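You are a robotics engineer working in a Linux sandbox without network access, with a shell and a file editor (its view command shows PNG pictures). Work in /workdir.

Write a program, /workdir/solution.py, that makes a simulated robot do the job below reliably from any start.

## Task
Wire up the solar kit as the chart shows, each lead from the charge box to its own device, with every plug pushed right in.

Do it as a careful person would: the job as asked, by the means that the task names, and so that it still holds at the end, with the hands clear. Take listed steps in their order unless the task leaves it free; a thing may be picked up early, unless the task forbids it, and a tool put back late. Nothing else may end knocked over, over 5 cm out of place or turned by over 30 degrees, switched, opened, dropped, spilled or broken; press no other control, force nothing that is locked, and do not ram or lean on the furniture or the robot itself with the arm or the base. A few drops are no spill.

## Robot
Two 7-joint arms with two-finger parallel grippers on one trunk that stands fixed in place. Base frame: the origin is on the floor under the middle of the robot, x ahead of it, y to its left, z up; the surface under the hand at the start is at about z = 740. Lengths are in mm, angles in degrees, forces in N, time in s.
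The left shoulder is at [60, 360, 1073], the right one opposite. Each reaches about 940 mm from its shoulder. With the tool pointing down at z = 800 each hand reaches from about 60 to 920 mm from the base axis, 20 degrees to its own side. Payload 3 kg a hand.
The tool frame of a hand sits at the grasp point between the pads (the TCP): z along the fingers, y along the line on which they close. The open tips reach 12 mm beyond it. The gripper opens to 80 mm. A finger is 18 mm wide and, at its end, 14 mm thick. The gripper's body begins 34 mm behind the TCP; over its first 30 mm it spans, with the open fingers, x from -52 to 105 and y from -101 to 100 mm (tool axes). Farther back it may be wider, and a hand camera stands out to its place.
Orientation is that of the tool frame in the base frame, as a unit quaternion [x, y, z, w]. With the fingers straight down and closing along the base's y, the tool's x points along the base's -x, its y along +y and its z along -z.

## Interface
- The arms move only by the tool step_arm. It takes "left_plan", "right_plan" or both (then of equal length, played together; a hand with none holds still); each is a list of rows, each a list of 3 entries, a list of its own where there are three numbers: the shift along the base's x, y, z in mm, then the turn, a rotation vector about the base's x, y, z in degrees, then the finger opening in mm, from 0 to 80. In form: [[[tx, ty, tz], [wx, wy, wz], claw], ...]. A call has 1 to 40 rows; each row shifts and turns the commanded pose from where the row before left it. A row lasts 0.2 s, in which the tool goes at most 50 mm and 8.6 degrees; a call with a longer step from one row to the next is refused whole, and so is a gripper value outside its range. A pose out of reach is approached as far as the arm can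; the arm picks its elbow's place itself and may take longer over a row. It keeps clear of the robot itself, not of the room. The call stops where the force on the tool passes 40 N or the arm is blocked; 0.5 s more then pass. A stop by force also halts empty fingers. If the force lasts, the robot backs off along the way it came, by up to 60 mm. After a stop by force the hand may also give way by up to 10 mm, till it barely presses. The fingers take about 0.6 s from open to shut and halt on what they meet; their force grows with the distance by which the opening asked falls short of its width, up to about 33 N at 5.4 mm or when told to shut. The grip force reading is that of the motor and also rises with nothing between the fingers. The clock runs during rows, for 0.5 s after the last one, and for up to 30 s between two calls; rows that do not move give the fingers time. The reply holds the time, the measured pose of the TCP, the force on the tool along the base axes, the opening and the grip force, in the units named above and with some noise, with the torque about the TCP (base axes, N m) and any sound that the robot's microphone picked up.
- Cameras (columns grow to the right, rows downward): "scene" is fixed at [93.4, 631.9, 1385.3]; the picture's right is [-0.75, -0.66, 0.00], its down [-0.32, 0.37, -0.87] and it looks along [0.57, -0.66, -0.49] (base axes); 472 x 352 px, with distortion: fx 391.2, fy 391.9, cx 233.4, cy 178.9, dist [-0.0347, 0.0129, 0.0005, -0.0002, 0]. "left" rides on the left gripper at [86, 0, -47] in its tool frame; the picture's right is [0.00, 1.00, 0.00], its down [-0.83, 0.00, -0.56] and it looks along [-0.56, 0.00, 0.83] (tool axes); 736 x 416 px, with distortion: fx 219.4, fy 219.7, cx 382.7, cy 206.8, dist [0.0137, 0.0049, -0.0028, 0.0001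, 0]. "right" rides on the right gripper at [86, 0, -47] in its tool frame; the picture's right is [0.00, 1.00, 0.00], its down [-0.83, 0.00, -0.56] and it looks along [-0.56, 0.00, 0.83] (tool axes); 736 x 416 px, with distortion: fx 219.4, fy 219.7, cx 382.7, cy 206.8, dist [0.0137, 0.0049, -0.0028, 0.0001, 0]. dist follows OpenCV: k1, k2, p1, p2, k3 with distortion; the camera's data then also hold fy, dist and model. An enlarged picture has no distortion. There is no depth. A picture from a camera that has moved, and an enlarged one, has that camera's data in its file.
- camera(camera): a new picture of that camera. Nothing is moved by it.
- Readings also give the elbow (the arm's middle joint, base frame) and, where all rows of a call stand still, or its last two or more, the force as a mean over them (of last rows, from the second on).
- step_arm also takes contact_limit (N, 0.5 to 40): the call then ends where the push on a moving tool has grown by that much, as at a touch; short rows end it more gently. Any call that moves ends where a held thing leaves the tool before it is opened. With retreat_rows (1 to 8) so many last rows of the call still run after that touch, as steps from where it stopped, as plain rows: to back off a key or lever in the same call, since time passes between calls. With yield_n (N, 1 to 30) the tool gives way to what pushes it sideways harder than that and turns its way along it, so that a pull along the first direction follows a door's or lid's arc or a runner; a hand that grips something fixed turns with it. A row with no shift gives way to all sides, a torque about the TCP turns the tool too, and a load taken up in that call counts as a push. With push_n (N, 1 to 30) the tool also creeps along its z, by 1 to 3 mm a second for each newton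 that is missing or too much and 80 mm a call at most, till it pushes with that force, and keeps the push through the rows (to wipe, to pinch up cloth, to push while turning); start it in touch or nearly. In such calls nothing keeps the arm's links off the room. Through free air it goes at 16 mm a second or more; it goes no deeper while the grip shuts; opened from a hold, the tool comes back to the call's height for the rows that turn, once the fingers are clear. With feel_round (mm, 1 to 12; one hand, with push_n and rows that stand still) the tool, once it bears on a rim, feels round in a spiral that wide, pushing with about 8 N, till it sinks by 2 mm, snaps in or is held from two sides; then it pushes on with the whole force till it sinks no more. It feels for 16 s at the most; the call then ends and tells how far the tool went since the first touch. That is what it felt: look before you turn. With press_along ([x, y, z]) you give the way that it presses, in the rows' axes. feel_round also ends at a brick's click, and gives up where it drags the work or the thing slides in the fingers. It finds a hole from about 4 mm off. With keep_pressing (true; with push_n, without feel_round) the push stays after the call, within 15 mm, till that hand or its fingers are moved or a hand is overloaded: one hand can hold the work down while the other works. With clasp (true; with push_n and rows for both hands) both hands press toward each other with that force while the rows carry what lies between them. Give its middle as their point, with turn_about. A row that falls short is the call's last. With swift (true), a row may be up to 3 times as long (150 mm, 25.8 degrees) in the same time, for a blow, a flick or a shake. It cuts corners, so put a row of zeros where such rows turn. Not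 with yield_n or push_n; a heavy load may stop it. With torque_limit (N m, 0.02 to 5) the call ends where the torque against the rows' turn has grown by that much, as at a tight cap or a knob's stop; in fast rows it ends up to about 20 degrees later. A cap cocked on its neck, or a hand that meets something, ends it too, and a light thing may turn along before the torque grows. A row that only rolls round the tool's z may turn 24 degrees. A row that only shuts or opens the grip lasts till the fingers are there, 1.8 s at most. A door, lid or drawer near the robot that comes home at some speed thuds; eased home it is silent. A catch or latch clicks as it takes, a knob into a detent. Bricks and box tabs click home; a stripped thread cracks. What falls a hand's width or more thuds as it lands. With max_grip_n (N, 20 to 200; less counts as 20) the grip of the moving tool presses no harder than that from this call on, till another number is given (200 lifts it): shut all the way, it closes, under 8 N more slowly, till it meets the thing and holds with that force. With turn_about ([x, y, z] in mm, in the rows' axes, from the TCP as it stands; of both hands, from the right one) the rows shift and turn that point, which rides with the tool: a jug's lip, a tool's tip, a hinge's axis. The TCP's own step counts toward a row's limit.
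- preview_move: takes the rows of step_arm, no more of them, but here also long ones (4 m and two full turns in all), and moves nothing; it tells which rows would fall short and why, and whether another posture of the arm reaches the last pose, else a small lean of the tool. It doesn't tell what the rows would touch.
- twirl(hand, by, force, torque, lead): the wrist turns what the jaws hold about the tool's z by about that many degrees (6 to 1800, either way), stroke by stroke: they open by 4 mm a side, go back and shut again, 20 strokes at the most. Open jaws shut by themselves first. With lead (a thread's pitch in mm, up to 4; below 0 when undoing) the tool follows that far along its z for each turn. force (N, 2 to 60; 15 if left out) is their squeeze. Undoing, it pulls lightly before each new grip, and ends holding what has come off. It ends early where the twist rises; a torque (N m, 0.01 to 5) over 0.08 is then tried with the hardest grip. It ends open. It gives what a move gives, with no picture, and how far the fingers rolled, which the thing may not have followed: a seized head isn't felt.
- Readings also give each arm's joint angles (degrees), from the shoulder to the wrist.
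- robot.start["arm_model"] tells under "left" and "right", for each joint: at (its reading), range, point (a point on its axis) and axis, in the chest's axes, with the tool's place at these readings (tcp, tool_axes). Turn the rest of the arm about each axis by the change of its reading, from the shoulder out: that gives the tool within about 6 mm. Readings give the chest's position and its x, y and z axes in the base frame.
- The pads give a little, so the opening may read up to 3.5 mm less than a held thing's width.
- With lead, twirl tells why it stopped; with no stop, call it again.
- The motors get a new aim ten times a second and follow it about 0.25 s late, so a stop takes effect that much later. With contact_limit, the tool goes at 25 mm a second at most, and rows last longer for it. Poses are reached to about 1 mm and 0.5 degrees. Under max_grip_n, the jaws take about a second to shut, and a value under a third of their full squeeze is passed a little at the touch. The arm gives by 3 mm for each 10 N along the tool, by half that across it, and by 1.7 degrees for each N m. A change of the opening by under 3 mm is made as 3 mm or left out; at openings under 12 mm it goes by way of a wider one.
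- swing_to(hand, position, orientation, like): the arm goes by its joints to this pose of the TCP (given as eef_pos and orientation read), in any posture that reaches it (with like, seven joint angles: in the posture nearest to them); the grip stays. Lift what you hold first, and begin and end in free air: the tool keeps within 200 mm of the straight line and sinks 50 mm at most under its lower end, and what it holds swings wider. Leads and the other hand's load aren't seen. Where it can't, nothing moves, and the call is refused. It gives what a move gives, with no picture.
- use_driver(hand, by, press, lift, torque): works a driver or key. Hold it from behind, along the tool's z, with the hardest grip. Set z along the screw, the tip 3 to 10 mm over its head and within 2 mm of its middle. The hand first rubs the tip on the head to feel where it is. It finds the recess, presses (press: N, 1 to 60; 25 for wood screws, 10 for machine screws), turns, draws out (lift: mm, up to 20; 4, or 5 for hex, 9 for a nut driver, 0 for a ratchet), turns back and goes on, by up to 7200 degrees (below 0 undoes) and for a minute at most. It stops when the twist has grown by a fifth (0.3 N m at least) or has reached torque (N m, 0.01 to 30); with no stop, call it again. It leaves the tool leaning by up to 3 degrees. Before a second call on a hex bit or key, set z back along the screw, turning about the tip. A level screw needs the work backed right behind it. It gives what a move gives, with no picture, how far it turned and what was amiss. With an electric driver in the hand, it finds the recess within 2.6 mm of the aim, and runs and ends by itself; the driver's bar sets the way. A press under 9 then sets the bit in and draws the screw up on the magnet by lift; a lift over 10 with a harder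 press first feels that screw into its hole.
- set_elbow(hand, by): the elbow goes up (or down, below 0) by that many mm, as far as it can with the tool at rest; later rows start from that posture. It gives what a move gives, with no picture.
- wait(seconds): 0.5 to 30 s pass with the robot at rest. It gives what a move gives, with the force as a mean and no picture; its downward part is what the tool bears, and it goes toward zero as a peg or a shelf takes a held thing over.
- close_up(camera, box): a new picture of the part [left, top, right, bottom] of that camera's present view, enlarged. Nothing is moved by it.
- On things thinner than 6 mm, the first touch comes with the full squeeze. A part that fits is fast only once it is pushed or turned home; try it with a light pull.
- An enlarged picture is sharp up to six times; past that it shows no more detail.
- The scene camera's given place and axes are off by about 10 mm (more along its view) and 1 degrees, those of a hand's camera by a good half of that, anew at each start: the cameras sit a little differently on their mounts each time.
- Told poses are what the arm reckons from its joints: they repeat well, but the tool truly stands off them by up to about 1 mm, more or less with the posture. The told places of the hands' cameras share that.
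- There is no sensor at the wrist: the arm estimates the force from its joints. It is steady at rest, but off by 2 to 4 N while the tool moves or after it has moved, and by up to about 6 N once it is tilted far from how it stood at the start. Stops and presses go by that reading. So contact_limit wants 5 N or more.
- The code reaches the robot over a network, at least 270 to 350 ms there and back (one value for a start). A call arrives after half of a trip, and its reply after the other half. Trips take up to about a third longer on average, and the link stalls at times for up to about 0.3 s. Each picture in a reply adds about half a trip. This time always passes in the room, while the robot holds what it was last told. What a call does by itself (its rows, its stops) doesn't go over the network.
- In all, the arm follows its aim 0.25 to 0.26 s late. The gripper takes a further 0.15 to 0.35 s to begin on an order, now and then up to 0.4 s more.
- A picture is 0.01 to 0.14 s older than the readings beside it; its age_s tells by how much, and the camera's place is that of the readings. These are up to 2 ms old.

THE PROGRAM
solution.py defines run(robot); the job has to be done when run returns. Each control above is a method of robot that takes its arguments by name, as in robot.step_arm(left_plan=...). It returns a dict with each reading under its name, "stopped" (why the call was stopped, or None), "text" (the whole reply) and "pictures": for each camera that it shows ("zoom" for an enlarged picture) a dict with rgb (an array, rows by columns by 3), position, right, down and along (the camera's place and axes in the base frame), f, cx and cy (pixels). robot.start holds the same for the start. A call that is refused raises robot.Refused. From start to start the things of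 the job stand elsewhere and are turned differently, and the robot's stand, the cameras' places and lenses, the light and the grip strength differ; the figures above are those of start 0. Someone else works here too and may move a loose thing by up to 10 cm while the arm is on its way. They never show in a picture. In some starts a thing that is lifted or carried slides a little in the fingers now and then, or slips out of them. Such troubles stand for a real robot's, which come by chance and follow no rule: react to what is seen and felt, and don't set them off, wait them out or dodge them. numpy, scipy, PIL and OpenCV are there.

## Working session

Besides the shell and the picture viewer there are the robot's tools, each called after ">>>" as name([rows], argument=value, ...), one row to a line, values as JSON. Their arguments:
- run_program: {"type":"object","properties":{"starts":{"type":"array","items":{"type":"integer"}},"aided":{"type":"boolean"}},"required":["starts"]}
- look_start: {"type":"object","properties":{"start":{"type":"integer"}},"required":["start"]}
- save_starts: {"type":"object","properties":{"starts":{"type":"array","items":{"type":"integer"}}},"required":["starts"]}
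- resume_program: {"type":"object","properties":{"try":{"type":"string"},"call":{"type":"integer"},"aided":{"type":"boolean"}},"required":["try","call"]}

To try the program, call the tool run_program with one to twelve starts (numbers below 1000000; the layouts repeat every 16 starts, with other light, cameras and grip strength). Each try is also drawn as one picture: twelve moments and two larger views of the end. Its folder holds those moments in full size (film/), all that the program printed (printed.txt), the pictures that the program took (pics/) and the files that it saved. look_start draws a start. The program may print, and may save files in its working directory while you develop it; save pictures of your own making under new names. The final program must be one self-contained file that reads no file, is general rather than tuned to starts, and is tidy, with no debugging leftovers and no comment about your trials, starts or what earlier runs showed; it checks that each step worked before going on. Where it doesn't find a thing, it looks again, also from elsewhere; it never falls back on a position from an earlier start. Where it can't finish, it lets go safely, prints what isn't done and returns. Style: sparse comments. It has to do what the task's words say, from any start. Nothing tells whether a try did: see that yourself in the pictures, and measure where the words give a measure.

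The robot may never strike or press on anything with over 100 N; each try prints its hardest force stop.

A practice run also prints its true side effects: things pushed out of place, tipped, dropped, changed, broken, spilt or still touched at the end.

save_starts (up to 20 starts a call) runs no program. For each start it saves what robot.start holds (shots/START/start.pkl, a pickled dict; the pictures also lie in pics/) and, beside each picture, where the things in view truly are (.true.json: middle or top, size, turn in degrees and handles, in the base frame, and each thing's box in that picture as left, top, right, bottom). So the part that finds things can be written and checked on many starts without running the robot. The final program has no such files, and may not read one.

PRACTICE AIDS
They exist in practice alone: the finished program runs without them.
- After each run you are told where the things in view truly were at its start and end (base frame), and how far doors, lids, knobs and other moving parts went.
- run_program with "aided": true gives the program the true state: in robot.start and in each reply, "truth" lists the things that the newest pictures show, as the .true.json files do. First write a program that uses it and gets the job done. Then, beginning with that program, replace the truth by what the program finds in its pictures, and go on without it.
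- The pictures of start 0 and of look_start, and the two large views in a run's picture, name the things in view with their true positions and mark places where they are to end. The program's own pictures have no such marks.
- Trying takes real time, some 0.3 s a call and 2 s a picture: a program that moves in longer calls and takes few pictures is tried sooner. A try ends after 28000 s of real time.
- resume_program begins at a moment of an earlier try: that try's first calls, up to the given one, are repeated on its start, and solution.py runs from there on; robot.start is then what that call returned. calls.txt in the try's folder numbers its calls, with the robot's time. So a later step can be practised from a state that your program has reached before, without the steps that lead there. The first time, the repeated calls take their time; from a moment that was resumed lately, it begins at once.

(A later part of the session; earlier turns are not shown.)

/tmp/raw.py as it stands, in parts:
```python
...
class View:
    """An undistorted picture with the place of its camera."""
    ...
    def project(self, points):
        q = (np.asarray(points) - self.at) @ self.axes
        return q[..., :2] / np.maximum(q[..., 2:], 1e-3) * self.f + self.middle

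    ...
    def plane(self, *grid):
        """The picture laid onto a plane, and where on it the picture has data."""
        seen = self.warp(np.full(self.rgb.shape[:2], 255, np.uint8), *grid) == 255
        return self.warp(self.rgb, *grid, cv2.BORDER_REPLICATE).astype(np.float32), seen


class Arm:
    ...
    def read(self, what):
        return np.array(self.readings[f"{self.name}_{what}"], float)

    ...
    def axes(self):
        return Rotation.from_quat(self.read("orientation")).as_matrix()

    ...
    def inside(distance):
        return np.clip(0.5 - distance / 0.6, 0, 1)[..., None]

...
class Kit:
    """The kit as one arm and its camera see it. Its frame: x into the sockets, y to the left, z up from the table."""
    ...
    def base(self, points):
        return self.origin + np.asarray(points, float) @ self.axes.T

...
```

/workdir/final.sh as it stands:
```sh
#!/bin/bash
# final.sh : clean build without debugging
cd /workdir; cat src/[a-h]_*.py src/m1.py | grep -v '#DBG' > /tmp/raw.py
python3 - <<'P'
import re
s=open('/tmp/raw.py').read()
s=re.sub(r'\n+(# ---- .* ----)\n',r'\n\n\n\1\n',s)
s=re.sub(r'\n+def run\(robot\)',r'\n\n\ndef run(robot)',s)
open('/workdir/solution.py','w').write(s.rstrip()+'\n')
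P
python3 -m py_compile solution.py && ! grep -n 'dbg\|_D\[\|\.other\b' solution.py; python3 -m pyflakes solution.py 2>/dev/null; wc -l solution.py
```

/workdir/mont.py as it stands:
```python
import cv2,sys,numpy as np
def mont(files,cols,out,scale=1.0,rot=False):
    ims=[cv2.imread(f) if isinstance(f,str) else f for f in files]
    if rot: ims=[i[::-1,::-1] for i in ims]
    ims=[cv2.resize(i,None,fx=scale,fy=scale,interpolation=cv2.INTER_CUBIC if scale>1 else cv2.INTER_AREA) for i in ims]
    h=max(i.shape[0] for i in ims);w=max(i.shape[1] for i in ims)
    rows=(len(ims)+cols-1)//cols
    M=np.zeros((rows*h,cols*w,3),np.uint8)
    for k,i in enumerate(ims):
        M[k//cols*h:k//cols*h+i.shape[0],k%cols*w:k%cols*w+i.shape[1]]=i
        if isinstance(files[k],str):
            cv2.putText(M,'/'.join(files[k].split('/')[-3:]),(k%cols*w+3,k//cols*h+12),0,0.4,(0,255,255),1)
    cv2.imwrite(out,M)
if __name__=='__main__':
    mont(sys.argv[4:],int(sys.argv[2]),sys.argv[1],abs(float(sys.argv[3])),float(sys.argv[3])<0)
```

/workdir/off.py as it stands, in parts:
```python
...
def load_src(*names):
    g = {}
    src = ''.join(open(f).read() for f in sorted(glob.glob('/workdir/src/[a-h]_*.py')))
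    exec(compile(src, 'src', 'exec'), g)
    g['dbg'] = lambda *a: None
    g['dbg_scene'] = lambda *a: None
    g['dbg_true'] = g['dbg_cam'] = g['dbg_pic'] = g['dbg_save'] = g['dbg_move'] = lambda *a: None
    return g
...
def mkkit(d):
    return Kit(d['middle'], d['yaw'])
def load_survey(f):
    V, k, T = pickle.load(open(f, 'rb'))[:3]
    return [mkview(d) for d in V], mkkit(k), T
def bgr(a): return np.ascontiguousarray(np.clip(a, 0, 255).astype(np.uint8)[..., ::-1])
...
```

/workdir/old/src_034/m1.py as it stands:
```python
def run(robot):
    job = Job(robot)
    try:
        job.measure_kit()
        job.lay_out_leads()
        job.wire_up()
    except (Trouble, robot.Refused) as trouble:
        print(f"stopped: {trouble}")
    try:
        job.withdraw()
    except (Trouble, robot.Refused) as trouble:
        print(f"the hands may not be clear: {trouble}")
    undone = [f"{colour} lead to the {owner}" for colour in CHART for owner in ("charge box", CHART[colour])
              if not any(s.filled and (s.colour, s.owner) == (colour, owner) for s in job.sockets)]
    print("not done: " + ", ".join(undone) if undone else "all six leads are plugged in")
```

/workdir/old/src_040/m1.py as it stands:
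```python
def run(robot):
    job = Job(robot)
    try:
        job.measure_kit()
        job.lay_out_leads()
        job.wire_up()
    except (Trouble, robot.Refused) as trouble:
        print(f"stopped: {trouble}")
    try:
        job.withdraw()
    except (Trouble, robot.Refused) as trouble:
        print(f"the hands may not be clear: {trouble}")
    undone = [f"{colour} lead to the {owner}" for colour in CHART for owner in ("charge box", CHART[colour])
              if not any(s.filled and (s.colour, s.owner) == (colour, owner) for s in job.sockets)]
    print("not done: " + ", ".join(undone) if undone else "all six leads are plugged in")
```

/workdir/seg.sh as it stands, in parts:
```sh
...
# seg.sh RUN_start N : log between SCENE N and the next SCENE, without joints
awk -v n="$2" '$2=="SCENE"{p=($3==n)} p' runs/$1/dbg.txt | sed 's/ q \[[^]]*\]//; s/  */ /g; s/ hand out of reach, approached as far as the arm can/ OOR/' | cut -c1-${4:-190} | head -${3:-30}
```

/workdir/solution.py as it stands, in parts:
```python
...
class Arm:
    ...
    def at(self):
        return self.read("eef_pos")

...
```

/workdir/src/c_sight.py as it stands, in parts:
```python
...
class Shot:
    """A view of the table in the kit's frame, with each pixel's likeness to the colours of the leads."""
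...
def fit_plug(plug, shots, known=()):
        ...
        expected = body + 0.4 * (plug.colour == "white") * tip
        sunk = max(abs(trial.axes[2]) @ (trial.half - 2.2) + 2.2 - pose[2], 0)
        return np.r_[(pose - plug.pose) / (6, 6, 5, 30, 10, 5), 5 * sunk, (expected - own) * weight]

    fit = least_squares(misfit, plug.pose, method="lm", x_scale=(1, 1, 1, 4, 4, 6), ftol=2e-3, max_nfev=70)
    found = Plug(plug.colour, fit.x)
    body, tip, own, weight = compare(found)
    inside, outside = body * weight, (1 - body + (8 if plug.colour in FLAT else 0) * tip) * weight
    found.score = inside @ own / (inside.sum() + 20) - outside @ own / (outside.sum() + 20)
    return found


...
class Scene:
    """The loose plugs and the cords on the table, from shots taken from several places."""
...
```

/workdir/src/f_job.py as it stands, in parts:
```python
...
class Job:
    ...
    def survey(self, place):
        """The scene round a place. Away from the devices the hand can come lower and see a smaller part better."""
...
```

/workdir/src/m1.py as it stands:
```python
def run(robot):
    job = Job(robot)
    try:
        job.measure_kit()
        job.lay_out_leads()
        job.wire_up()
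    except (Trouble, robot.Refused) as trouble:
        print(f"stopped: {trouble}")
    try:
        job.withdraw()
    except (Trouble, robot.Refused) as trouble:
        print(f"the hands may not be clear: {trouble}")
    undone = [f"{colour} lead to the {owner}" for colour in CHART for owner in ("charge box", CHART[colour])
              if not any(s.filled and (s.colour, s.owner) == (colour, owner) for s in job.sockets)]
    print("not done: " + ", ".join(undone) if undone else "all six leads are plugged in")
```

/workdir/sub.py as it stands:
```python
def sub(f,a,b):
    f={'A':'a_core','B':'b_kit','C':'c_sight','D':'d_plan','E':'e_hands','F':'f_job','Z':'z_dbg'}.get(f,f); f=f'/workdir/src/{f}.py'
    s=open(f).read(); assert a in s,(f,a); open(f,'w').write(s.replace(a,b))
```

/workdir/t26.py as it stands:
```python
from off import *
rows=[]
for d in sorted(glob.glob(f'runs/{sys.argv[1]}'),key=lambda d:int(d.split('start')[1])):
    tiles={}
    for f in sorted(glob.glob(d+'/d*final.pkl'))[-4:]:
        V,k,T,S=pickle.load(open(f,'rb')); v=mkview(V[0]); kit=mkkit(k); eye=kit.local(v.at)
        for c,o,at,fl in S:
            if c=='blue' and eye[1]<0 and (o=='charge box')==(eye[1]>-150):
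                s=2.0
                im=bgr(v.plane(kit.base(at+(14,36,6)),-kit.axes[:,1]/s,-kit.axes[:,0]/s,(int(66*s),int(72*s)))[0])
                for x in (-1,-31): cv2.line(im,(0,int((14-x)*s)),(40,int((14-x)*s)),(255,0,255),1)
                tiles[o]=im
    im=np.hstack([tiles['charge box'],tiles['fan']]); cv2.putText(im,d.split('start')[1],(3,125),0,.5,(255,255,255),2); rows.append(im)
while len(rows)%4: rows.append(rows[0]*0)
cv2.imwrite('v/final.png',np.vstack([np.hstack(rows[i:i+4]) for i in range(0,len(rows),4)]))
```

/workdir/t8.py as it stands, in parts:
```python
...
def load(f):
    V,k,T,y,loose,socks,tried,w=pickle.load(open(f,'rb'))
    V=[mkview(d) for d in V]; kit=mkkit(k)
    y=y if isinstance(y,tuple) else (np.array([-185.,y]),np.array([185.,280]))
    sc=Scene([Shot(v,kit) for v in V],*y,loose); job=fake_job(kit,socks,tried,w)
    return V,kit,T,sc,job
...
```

```bash
cd /workdir; python3 brief.py '040*' s | grep . | cut -c1-700; rm -f v/final.png; python3 t26.py '040*'; for s in 248 296; do grep -B4 -A3 "passed its limit" runs/040_start$s/dbg.txt | sed 's/ q \[[^]]*\]*//' | cut -c1-230; echo; done
```

```text
040_start193 Oyel Ogre #3 L bla r(-206,-7|17)b-28 c7 >-181,-12,45 Obla #5 D red r(-48,116|0) c8 Ored #7 L blu l(-105,-15|279)b-28 c10 >-145,-36,90 Oblu Owhi @-190,540 Pwhi Pwhi Pblu #17 P blu r(-282,-72|100) c1 cha no OK4 Pred Pred Pbla Pbla Pgre #29 L gre r(-381,-67|47)b28 c5 >-329,112,120 Pgre Pyel Pyel  
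040_start195 Oyel Ogre Oblu Obla #5 D red r(-56,128|0) c8 Ored #7 D whi l(-54,-18|0) c12 Owhi @-189,540 #10 P whi l(-191,626|80) c3 lam lean0 OK0 Pwhi Pred Pred Pbla Pbla Pblu Pblu Pgre #28 L gre r(-400,-72|91)b-8 c4 >-388,-41,105 Pgre Pyel Pyel  
040_start200 Ogre Oyel Ored Oblu Obla #6 D whi l(-86,-106|0) c7 Owhi @-190,540 Pwhi Pwhi Pbla Pbla Pblu Pblu Pred Pred Pyel Pyel Pgre #31 L gre r(-424,-104|91)b28 c5 >-400,-22,120 Pgre  
040_start204 Oyel Ogre Owhi THUD@228 Obla Oblu #6 D red l(-73,149|0) c8 Ored STRAY yellow #9 L yel l(-226,25|-94)b-28 c8 >-181,60,-75 Oyel #11 L blu r(-211,-606|-81)b0 c0 HELD @-190,540 Pred Pred Pblu Pblu Pbla @-339,-80 Pbla Pwhi Pwhi Pgre #32 L gre r(-416,-83|85)b0 c4 >-412,-53,120 Pgre Pyel Pyel  
040_start207 Oyel Ogre Oblu #4 D red r(-52,169|0) c11 Ored #6 L bla r(-101,-67|66)b-28 c11 !!370s the fingers did not get the black plug #7 L whi r(-109,-74|79)b105 c14 >-145,0,15 Obla Owhi @-190,540 #11 L whi l(-230,647|68)b-28 c7 >-181,616,75 Pwhi #14 L whi l(-220,73|-149)b28 c6 >-217,8,-120 Pwhi #17 P bla r(-189,-618|-94) c3 rad lean0 OK0 Pbla Pred Pred Pblu Pblu Pgre Pgre Pyel @-370,0 @-185,300 @-316,472 #38 P yel l(-313,464|110) c5 pan no lean0 lean4 lean4 OK4  
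040_start216 Oyel Ogre Ored Oblu Owhi @-370,0 @-185,300 Obla Obla @-189,-540 #11 P bla r(-195,-624|-71) c3 rad no OK4 Pbla Pwhi Pwhi Pblu #21 P blu r(-333,-70|92) c0 cha lean0 lean4 lean4 no OK4 @-222,210 Pred Pred Pgre #30 L gre r(-423,-48|92)b-28 c6 >-388,-34,105 Pgre Pyel Pyel  
040_start232 Oyel Ogre Ored Oblu Owhi @-370,0 @-185,300 Obla Obla @-189,-540 Pbla #13 P bla r(-243,-85|119) c2 cha REGRIP edge TIPTOUCH [0.8 0.1 0.1] lean0 lean4 OK0 Pwhi Pwhi Pblu Pblu #27 P red l(-250,464|113) c3 bat no lean0 lean4 lean4 no lean0 lean4 lean4 no REGRIP again TIPTOUCH [0.2 0.3 0.1] lean0 lean4 lean4 no lean0 lean4 lean4 no lean0 lean4 lean4 no >-301,493,90 Pred Pred Pgre #38 L gre r(-429,-50|92)b-28 c6 >-388,-35,120 Pgre Pyel Pyel  
040_start248 Oyel Ogre Ored Obla Oblu #6 D whi l(-85,-105|0) c7 Owhi @-190,540 Pwhi Pwhi #13 P blu r(-199,-601|-71) c2 fan lean0 OK0 #15 P blu r(-269,-73|98) c1 cha lean0 OK0 #17 L bla r(-331,-50|66)b-28 c6 >-320,-60,90 #18 P bla r(-324,-77|67) c0 cha REGRIP edge TIPTOUCH [0.4 1.3 0.7] OK0 @-370,0 @-185,300 @-185,-300 @-370,280 @-370,-280 @-185,540 @-185,-540 @-327,-540 @-370,540 @-263,540 Pred Pred Pgre #40 L gre r(-374,-66|74)b0 c4 >-342,-40,90 Pgre Pyel Pyel @-370,0 @-185,300 @-185,-300 #54 P bla r(-292,-388|-109) c1 rad no FORCE42@1536s OK4  
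040_start264 Ogre Obla Oyel Ored Oblu Owhi @-190,540 Pwhi Pwhi Pblu Pblu Pred Pred Pyel Pyel #24 L bla r(-327,-54|65)b-28 c6 >-307,-73,90 #25 P bla r(-313,-84|67) c0 cha REGRIP edge TIPTOUCH [ 1.2 -0.6 -0. ] OK0 @-370,0 @-185,300 @-185,-300 @-370,280 @-370,-280 @-323,-528 #37 P bla r(-319,-529|-107) c8 rad REGRIP edge !!1214s the right hand was held up on its way Pbla Pgre #42 L gre r(-348,-43|59)b-28 c6 >-365,-20,105 Pgre  
040_start280 Oyel Ogre Ored Oblu #5 D whi r(-86,-106|0) c7 Owhi @-370,0 @-185,300 @-285,540 @-185,-300 @-370,280 Obla STRAY red black @-189,-540 Ored Ored @-185,0 @-332,40 Obla #20 L red l(-265,626|84)b0 c0 HELD @-189,-540 Pbla Pbla Pwhi Pwhi Pblu Pblu Pred Pred Pgre #40 L gre r(-406,-64|76)b-8 c5 >-388,-33,105 Pgre #43 P yel l(-341,626|76) c1 pan lean0 OK0 Pyel  
040_start296 Oyel Ogre Ored Obla Oblu Owhi @-190,540 Pwhi Pwhi #12 P blu r(-200,-598|-70) c2 fan FORCE40@599s OK0 #14 P blu r(-279,-72|96) c1 cha lean0 lean4 lean4 no OK4 #16 L bla r(-340,-639|-90)b-8 c4 >-380,-635,-105 Pbla #19 L bla r(-317,-57|49)b-28 c6 >-304,-48,90 #20 P bla r(-306,-56|78) c0 cha REGRIP edge TIPTOUCH [-0.3 -0.6 -0.1] lean0 lean4 lean4 no OK4 Pred Pred Pgre #32 L gre r(-346,-38|61)b-28 c6 >-387,-38,105 Pgre Pyel Pyel  
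040_start312 Oyel Ogre Ored Oblu Obla #6 D whi l(-82,-108|0) c7 Owhi STRAY white Owhi #10 L bla r(-212,-618|-85)b0 c0 HELD STRAY white Owhi #13 L bla r(-217,-591|-85)b28 c1 HELD @-190,540 @-248,60 Pwhi @-370,0 @-185,300 #20 P whi l(-210,475|78) c3 lam lean0 lean4 lean4 no OK4 Pbla Pbla Pblu Pblu Pred Pred Pgre #36 L gre r(-449,-107|95)b8 c4 >-388,0,120 Pgre Pyel Pyel  
1527   mv r [ -41.1 -304.6   61.9] y1 t32.0 w 17.0 F [0 2 2] 
1529   mv r [ -39.7 -305.2   61.9] y0 t31.8 w 17.0 F [0 2 2] stopped in row 3 (right hand): TOUCH
1529 depth -3.37
1533   mv r [ -29.4 -306.6   64.1] y0 t26.8 w 17.0 F [0 1 1] the right tool went since the first touch: [10.3, -1.3, 2.1] heard: snap stopped in row 10 (right hand): it sank and bears again, or is held from two sides
1536   mv r [ -28.6 -306.5   64.7] y0 t26.6 w 17.0 F [-2  1  2] stopped in row 10 (right hand): the force on the tool passed its limit at 42 N (the readings are from after the stop)
1538   mv r [ -28.7 -306.5   63.6] y0 t26.5 w 27.8 F [1 1 1] 
1538 seated 4 [ 7.6 -1.8  2.2]
1540   mv r [-144.1 -306.1  170.9] y1 t26.3 w 27.8 F [1 2 1] 

586 SCENE 12 at -190,-540 found 3 of 10 cpu 40 gre(-327 -601 10|-90) blu(-197 -605 6|-70) bla(-340 -631 7|-91)
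586 MOVE plug in blue right [-200.1 -597.5   16. ] yaw -70 tilt 28 open 27 behind 8 cost 2.5 fan
594   mv r [-199.  -597.1  114.2] y-71 t18.0 w 26.7 F [0 1 1] 
596   mv r [-199.9 -597.6   40.2] y-71 t27.7 w 26.7 F [0 0 2] 
599   mv r [-199.8 -597.2   16.1] y-71 t28.1 w 26.7 F [-1  1  2] stopped in row 8 (right hand): the force on the tool passed its limit at 40 N (the readings are from after the stop)
601   mv r [-199.8 -597.1   16.3] y-71 t28.1 w 17.1 F [-1  1  2] 
605   mv r [-205.3 -583.1   99. ] y-71 t28.2 w 17.1 F [0 1 1] 
613   mv r [-144.9 -424.5  110.9] y0 t18.2 w 17.1 F [0 0 1] 
```

View /workdir/v/final.png

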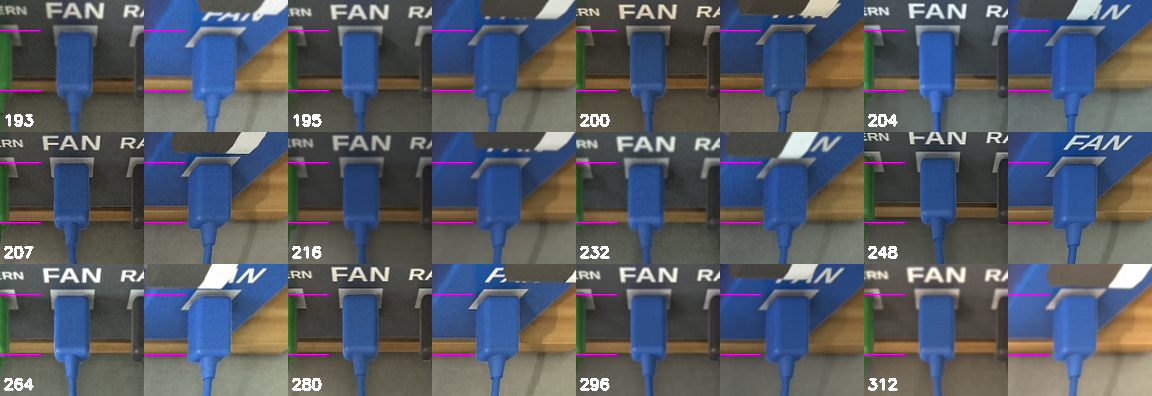

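```bash
cd /workdir && grep "SCENE\|MOVE" runs/040_start248/dbg.txt | awk '$1>840 && $1<1060' | cut -c1-220; grep "SCENE\|MOVE" runs/040_start264/dbg.txt | awk '$1>1120 && $1<1260' | cut -c1-220; grep -B7 "TROUBLE" runs/040_start264/dbg.txt | cut -c1-230
```

```text
904 SCENE 24 at -185,0 found 1 of 7 cpu 55 red(-332 62 10|-87)
915 SCENE 25 at -370,0 found 3 of 7 cpu 56 red(-331 64 9|-88) yel(-408 86 7|-94) gre(-373 -66 7|90)
929 SCENE 26 at -185,300 found 2 of 7 cpu 57 red(-333 63 9|-88) red(-263 601 7|80)
943 SCENE 27 at -185,-300 found 1 of 7 cpu 59 gre(-319 -585 12|-97)
957 SCENE 28 at -370,280 found 2 of 7 cpu 60 red(-333 62 8|-89) yel(-410 85 8|-94)
968 SCENE 29 at -370,-280 found 1 of 7 cpu 63 gre(-374 -69 8|91)
983 SCENE 30 at -185,540 found 2 of 7 cpu 65 red(-263 602 7|78) yel(-338 635 8|73)
995 SCENE 31 at -185,-540 found 2 of 7 cpu 68 gre(-322 -588 12|-95)?0.74/0.08 bla(-328 -541 11|45)?0.47/2.00
1008 SCENE 32 at -327,-540 found 2 of 7 cpu 70 gre(-321 -587 10|-95) gre(-320 -544 9|-101)?0.63/0.08
1020 SCENE 33 at -370,540 found 2 of 7 cpu 71 red(-263 601 7|78) yel(-339 634 8|76)
1030 SCENE 34 at -263,540 found 2 of 7 cpu 73 red(-263 601 7|78) yel(-339 635 8|74)
1030 MOVE plug in red left [-264.7  593.4   16. ] yaw 78 tilt 28 open 23 behind 8 cost 1.1 battery
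1128 SCENE 32 at -370,0 found 1 of 3 cpu 68 gre(-361 -69 7|86)
1143 SCENE 33 at -185,300 found 0 of 3 cpu 69 
1154 SCENE 34 at -185,-300 found 2 of 3 cpu 72 gre(-361 -70 7|87) gre(-313 -576 9|-95)
1168 SCENE 35 at -370,280 found 0 of 3 cpu 72 
1178 SCENE 36 at -370,-280 found 2 of 3 cpu 75 gre(-362 -71 8|88) bla(-324 -529 11|-112)?0.46/2.00
1190 SCENE 37 at -323,-528 found 2 of 3 cpu 77 gre(-314 -580 9|-96) bla(-322 -540 7|-107)
1190 MOVE plug in black right [-318.6 -529.3   17.1] yaw -107 tilt 31 open 29 behind 11 cost 7.7 radio
1228 SCENE 38 at -300,-471 found 2 of 3 cpu 78 gre(-293 -525 10|-98) bla(-335 -480 7|-129)
1237 MOVE plug in black right [-328.4 -471.3   16.5] yaw -129 tilt 31 open 27 behind 11 cost 2.3 radio
1198   mv r [-319.6 -530.   115. ] y-107 t17.8 w 28.7 F [-2  1 -1] q [-20   1  -9 156 -45  25 119] 
1203   mv r [-318.8 -528.7   40.9] y-107 t30.8 w 28.7 F [0 1 0] q [ 50  43 -54 154  29   9  80] 
1206   mv r [-318.5 -529.9   17.2] y-107 t30.8 w 28.7 F [-1  1 -1] q [ 45  45 -48 153  30   6  80] 
1208   mv r [-318.4 -530.    17.3] y-107 t30.8 w 17.8 F [-3  0  0] q [ 45  45 -48 153  30   6  80] 
1214   mv r [-300.7 -472.   100. ] y-107 t31.1 w 18.5 F [-2  0 -4] q [ 76  41 -74 156  26  25  85] 
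1214 NOTE REGRIP edge
1214   mv r [-300.6 -472.   100. ] y-107 t31.1 w 0.0 F [-2  0 -2] q [ 76  41 -74 156  26  24  85] stopped in row 2 (right hand): the held thing left the tool
1214 TROUBLE the right hand was held up on its way
```

```bash
cd /workdir && python3 - <<'EOF'
from off import *
rows=[]
for f,c in (('runs/040_start248/d032_survey.pkl',(-322,-550,10)),('runs/040_start264/d037_survey.pkl',(-322,-550,10))):
    V,kit,T=load_survey(f); t=[]
    for v in V:
        u=v.project(kit.base(c)).astype(int); im=cv2.copyMakeBorder(bgr(v.rgb),120,120,120,120,0)
        t.append(cv2.resize(im[u[1]+70:u[1]+170,u[0]+20:u[0]+220],None,fx=2.4,fy=2.4,interpolation=cv2.INTER_CUBIC))
    rows.append(np.hstack(t))
cv2.imwrite('v/a.png',np.vstack(rows))
EOF
```

```text
(no output)
```

View /workdir/v/a.png

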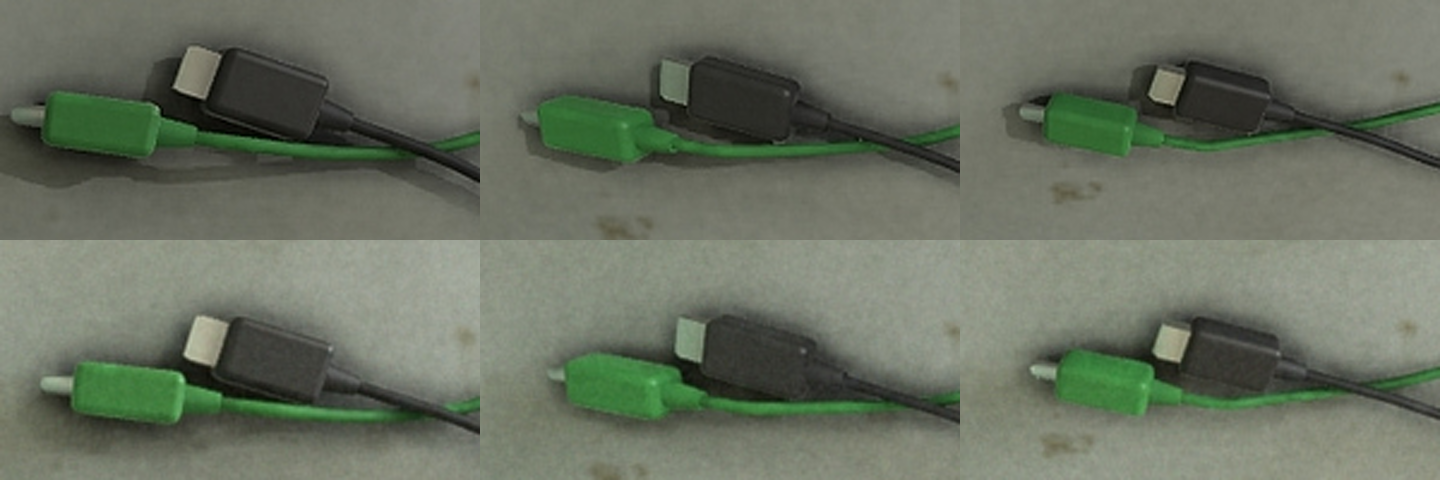

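```bash
cd /workdir; cat > t44.py <<'EOF'
import glob,pickle,sys
src=''.join(open(f).read() for f in sorted(glob.glob('/workdir/src/[a-h]_*.py')))
src=src.replace("    found.score = inside @ own /","    found.vis = inside.sum() / (body.sum() + 1e-9)\n    found.score = inside @ own /")
exec(src); cv2.setNumThreads(1)
def mkview(d):
    v=View.__new__(View); v.__dict__.update(d); v.rgb=np.ascontiguousarray(cv2.imdecode(np.frombuffer(v.rgb,np.uint8),1)[...,::-1]); return v
fs=sorted(glob.glob('runs/040_*/d*survey.pkl')+glob.glob('runs/032_*/d*survey.pkl')+glob.glob('runs/02[05]_*/d00[1-5]_survey.pkl')+glob.glob('runs/03[59]_*/d*survey.pkl'))
out=[]
for f in fs[int(sys.argv[1])::2]:
    V,k,T,y,loose,socks,tried,w=pickle.load(open(f,'rb')); kit=Kit(k['middle'],k['yaw']); V=[mkview(v) for v in V]
    sc=Scene([Shot(v,kit) for v in V],*y,loose)
    for p in sc.plugs:
        if p.colour!='black':
            im=None
            if p.vis<.75:
                im=np.clip(V[1].plane(kit.base(p.at+(32,32,0)),-kit.axes[:,1]/2.2,-kit.axes[:,0]/2.2,(141,141))[0],0,255).astype(np.uint8)[...,::-1].copy()
                h=p.half; pts=np.array([(p.axes@q)[:2] for q in ([-15,-h[1],0],[15,-h[1],0],[25,0,0],[15,h[1],0],[-15,h[1],0])])
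                cv2.polylines(im,[((32-pts[:,::-1])*2.2).round().astype(np.int32)],True,(255,0,255),1)
            out.append((p.vis,p.score,p.colour,f,im))
pickle.dump(out,open(f'/tmp/vis{sys.argv[1]}.pkl','wb')); print(len(fs),len(out))
EOF
(OMP_NUM_THREADS=1 python3 t44.py 0 & OMP_NUM_THREADS=1 python3 t44.py 1; wait)
```

```text
Still running in the background as job /tmp/bash_jobs.1000/22fdcf313e19 (pid 13661).
```

```bash
cd /workdir && cat /tmp/bash_jobs.1000/22fdcf313e19/stdout; python3 - <<'EOF'
import pickle,numpy as np,cv2
o=sorted(pickle.load(open('/tmp/vis0.pkl','rb'))+pickle.load(open('/tmp/vis1.pkl','rb')),key=lambda r:r[0])
print(np.histogram([r[0] for r in o],np.arange(0,1.11,.1))[0])
t=[]
for v,s,c,f,im in o[:30]:
    if im is None: break
    cv2.putText(im,f'{c[:3]} v{v:.2f} s{s:.2f}',(2,12),0,.42,(255,255,255),1); cv2.putText(im,f.split('start')[1][:-11],(2,136),0,.42,(255,255,255),1); t.append(im)
while len(t)%10: t.append(t[0]*0)
cv2.imwrite('v/a.png',np.vstack([np.hstack(t[i:i+10]) for i in range(0,len(t),10)]))
EOF
```

```text
770 1520
770 1535
[   0    0    1    1    1    1    1    2   10 3038    0]
```

View /workdir/v/a.png

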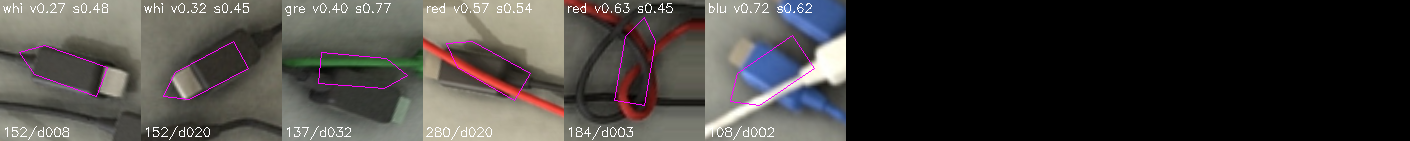

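```bash
cd /workdir && python3 - <<'EOF'
from sub import sub
sub('C','''found.score = inside @ own / (inside.sum() + 20)''','''found.score = inside @ own / (max(inside.sum(), 0.85 * body.sum()) + 20)''')
EOF
python3 - <<'EOF'
from off import *
o=sorted(pickle.load(open('/tmp/vis0.pkl','rb'))+pickle.load(open('/tmp/vis1.pkl','rb')),key=lambda r:r[0])
for v,s,c,f,im in o[:13]+[(0,0,'green','runs/040_start248/d032_survey.pkl',0)]:
    V,k,T,y,loose,socks,tried,w=pickle.load(open(f,'rb')); kit=mkkit(k)
    sc=Scene([Shot(mkview(v),kit) for v in V],*y,loose)
    print(f[5:-11],f'{c} {v:.2f} {s:.2f} ->',' '.join('%s(%.0f %.0f|%.0f)%.2f'%(p.colour[:3],*p.at[:2],p.yaw,p.score) for p in sc.plugs if p.colour in (c,'black')))
EOF
./final.sh; diff old/solution_034.py solution.py; awk 'length>130' solution.py | wc -l
```

```text
032_start152/d008 white 0.27 0.48 -> whi(-252 85|-93)0.78 bla(-219 419|-104)0.72 bla(-248 383|-107)0.70
032_start152/d020 white 0.32 0.45 -> whi(-221 73|-74)0.68 bla(-242 -51|103)0.75 bla(-205 -80|116)0.75
032_start137/d032 green 0.40 0.77 -> gre(-314 -574|-91)0.76 bla(-328 -530|-111)0.67
040_start280/d020 red 0.57 0.54 -> red(-265 626|84)0.80 bla(-289 561|78)0.48
035_start184/d003 red 0.63 0.45 -> red(-172 -73|75)0.83
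025_start108/d002 blue 0.72 0.62 -> blu(-135 -35|56)0.82 blu(-160 -16|124)0.52 bla(-126 60|-95)0.73 bla(-93 58|-94)0.68
040_start204/d003 blue 0.78 0.71 -> blu(-135 -35|57)0.81 blu(-163 -17|57)0.65 bla(-126 61|-95)0.70 bla(-91 58|-94)0.67
040_start312/d015 yellow 0.83 0.43 -> yel(-335 627|56)0.42
040_start280/d008 red 0.84 0.71 -> red(-334 60|-87)0.70
040_start204/d002 blue 0.86 0.74 -> blu(-134 -35|57)0.81 blu(-163 -17|58)0.74 bla(-126 60|-95)0.72 bla(-93 58|-93)0.67
040_start193/d009 green 0.87 0.47 -> gre(-309 -336|-87)0.47 bla(-332 -68|87)0.62
020_start92/d004 blue 0.87 0.72 -> blu(-151 -6|44)0.72 bla(-339 -79|77)0.72
040_start280/d009 red 0.88 0.64 -> red(-334 60|-85)0.75 red(-267 602|80)0.64 bla(-332 31|-80)0.53
040_start248/d032 green 0.00 0.00 -> gre(-321 -587|-96)0.79 bla(-329 -543|-108)0.66
1270:            ways += self.priced(near, holds, [self.other(arm)], 2)
1320:        helper, tilt = self.other(move.arm), move.tilt + move.plug.sag
1343:        self.working = self.other(arm)
1346:        colour, helper, move.arm.heard = move.plug.colour, self.other(move.arm), ""
1436 solution.py
531c531
<     found.score = inside @ own / (inside.sum() + 20) - outside @ own / (outside.sum() + 20)
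---
>     found.score = inside @ own / (max(inside.sum(), 0.85 * body.sum()) + 20) - outside @ own / (outside.sum() + 20)
918,922c918,921
< def convey(move, *poses, **options):
<     """Once other leads are fast a cord can snag, so the hand then goes slowly and stops at a pull."""
<     if move.guarded:
<         options["contact_limit"] = TOUCH + 4
<     reach(move.arm, *poses, step=16, spin=6, **options)
---
> def convey(move, *poses, step=16, spin=6):
>     """While other leads are fast a cord can snag, so the hand then goes slowly and stops at a pull."""
>     guard = {"contact_limit": TOUCH + 4} if move.guarded else {}
>     reach(move.arm, *poses, step=step, spin=spin, **guard)
947a947,962
> def clear_hand(arm):
>     """Sets down whatever is still held, opens, and lifts the hand away from the table and the devices."""
>     if arm.kit is None:
>         return
>     if arm.opening == 0 and arm.read("grip_width") > 0.8:
>         x, y, z = arm.place
>         low = arm.kit.local(arm.within_reach(arm.kit.base([min(x, -110), y, tip_drop(arm.tilt) + 4]), arm.axes)[0])
>         arm.go((arm.kit.base([*low[:2], z]), arm.axes), step=5, contact_limit=TOUCH + 4)
>         arm.go((arm.kit.base([*arm.place[:2], low[2]]), arm.axes), step=5, contact_limit=TOUCH)
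>         arm.grip(arm.read("grip_width") + 10)
>     if arm.place[2] < 150:
>         x, y, z = arm.kit.local(arm.at - arm.axes[:, 2] * 20 * (arm.axes[0, 2] > 0))
>         stations = [x, y, z], [x - 3, y, max(z + 15, 75)], [min(x, TURNING_LINE), y, 170]
>         arm.go(*((arm.kit.base(p), arm.axes) for p in stations), step=24)
> 
> 
1007,1008c1022
<         reach(arm, *eased(arm, start, end, rows))
<         check_grip(move)
---
>         convey(move, *eased(arm, start, end, rows), step=40, spin=8)
1122a1137
> SPARE_LANE = np.array([(-165, 60), (-135, 635)], float)
1139c1154,1155
<         self.sockets, self.tried, self.unsorted, self.lanes = [], [], [], {}
---
>         self.sockets, self.tried, self.unsorted = [], [], []
>         self.lanes, self.last_laid = {}, {}
1142a1159,1161
>     def other(self, arm):
>         return self.arms[arm is self.arms[0]]
> 
1148,1163d1166
<     def clear_hand(self):
<         """Sets down whatever is still held, opens, and lifts the hand away from the table and the devices."""
<         arm = self.working
<         if arm is None or arm.kit is None:
<             return
<         if arm.opening == 0 and arm.read("grip_width") > 0.8:
<             x, y, z = arm.place
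<             low = arm.kit.local(arm.within_reach(arm.kit.base([min(x, -110), y, tip_drop(arm.tilt) + 4]), arm.axes)[0])
<             arm.go((arm.kit.base([*low[:2], z]), arm.axes), step=5, contact_limit=TOUCH + 4)
<             arm.go((arm.kit.base([*arm.place[:2], low[2]]), arm.axes), step=5, contact_limit=TOUCH)
<             arm.grip(arm.read("grip_width") + 10)
<         if arm.place[2] < 150:
<             x, y, z = arm.kit.local(arm.at - arm.axes[:, 2] * 20 * (arm.axes[0, 2] > 0))
<             stations = [x, y, z], [x - 3, y, max(z + 15, 75)], [min(x, TURNING_LINE), y, 170]
<             arm.go(*((arm.kit.base(p), arm.axes) for p in stations), step=24)
< 
1263c1266,1271
<         return self.priced(near, holds, [arm], 0)
---
>         ways = self.priced(near, holds, [arm], 0)
>         if near.plug.at[1] * arm.side < -250:
>             # From the far side, the other arm can hand a lead over by way of a spare lane.
>             holds = [replace(move, lane=SPARE_LANE * (1, -arm.side)) for move in holds]
>             ways += self.priced(near, holds, [self.other(arm)], 2)
>         return ways
1270c1278
<         """All moves, the best first. A plug is only moved aside to make it or its neighbour easier to take."""
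---
>         """All moves that there are. A plug is only moved aside to make it or its neighbour easier to take."""
1283c1291
<         return sorted(options, key=lambda option: option[0].cost)
---
>         return options
1286c1294
<         for move, near in options[:10]:
---
>         for move, near in sorted(options, key=lambda option: option[0].cost)[:10]:
1295c1303
<         colour, move.guarded = move.plug.colour, any(s.filled for s in self.sockets)
---
>         colour = move.plug.colour
1302,1303c1310,1313
<             self.unsorted.remove(colour)
<             self.lanes[colour], self.last_seen[colour] = move.lane, list(move.lane)
---
>             self.last_seen[colour] = list(move.lane)
>             if move.arm is self.arm_for(colour):
>                 self.unsorted.remove(colour)
>                 self.lanes[colour], self.last_laid[move.arm] = move.lane, colour
1310c1320
<         helper, tilt = self.arms[move.arm is self.arms[0]], move.tilt + move.plug.sag
---
>         helper, tilt = self.other(move.arm), move.tilt + move.plug.sag
1319a1330,1344
>     def hold_down(self, arm):
>         """Holds the lead that this arm laid last by its outer plug, so that one hitched to it can be drawn off."""
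>         colour = self.last_laid[arm]
>         self.use(arm)
>         scene = self.survey(self.lanes[colour][1])
>         ends = [Surroundings(scene, p, self.sockets) for p in scene.plugs if p.colour == colour and abs(p.at[1]) > 450]
>         choice = self.choose([(move, near) for near in ends for move in self.priced(near, near.holds(), [arm], 0)])
>         if choice:
>             go_down(choice[0], 5.5)
>             arm.grip(0)
>             check_grip(choice[0])
>         else:
>             arm.rest()
>         self.working = self.other(arm)
> 
1321c1346,1348
<         colour, move.arm.heard = move.plug.colour, ""
---
>         colour, helper, move.arm.heard = move.plug.colour, self.other(move.arm), ""
>         strayed = move.kind == "lay out" and move.lane is self.lanes.get(colour) and helper in self.last_laid
>         move.guarded = strayed or any(s.filled for s in self.sockets)
1325a1353,1354
>             if strayed:
>                 self.hold_down(helper)
1331c1360,1363
<         self.clear_hand()
---
>         clear_hand(move.arm)
>         if strayed:
>             clear_hand(helper)
>             helper.rest()
1355,1356c1387,1389
<         """Of a lead that lies along its lane, just one plug shows in the middle: at the lane's inner end."""
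<         plugs = [plug for plug in self.survey((LANES[:, 0, 0].mean(), 0)).plugs if plug.score > 0.5]
---
>         """A lead that lies along its lane shows just one plug, at the lane's inner end, and no cord on the far side."""
>         scene = self.survey((LANES[:, 0, 0].mean(), 0))
>         plugs = [plug for plug in scene.plugs if plug.score > 0.5]
1358c1391,1392
<                 if [np.linalg.norm(p.at[:2] - lane[0]) < 100 for p in plugs if p.colour == colour] != [True]]
---
>                 if [np.linalg.norm(p.at[:2] - lane[0]) < 100 for p in plugs if p.colour == colour] != [True]
>                 or np.sum(scene.cords[colour][:, 1] * lane[0, 1] < 0) > 80]
1363c1397
<         for _ in range(3):
---
>         for _ in range(6):
1383d1416
<         self.clear_hand()
1384a1418
>             clear_hand(self.working)
1
```

```bash
cd /workdir && sed -i 's/\\|\\.other\\b/\\|\\.other\\b[^(]/' final.sh; ./final.sh; cp solution.py old/solution_041.py; rm -rf old/src_041; cp -r src old/src_041; grep -n "open(\|import " solution.py
```

```text
1436 solution.py
2:from collections import Counter
3:from dataclasses import dataclass, replace
4:from itertools import product
6:import cv2
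7:import numpy as np
8:from scipy import ndimage
9:from scipy.optimize import least_squares
10:from scipy.spatial import cKDTree
11:from scipy.spatial.transform import Rotation
```

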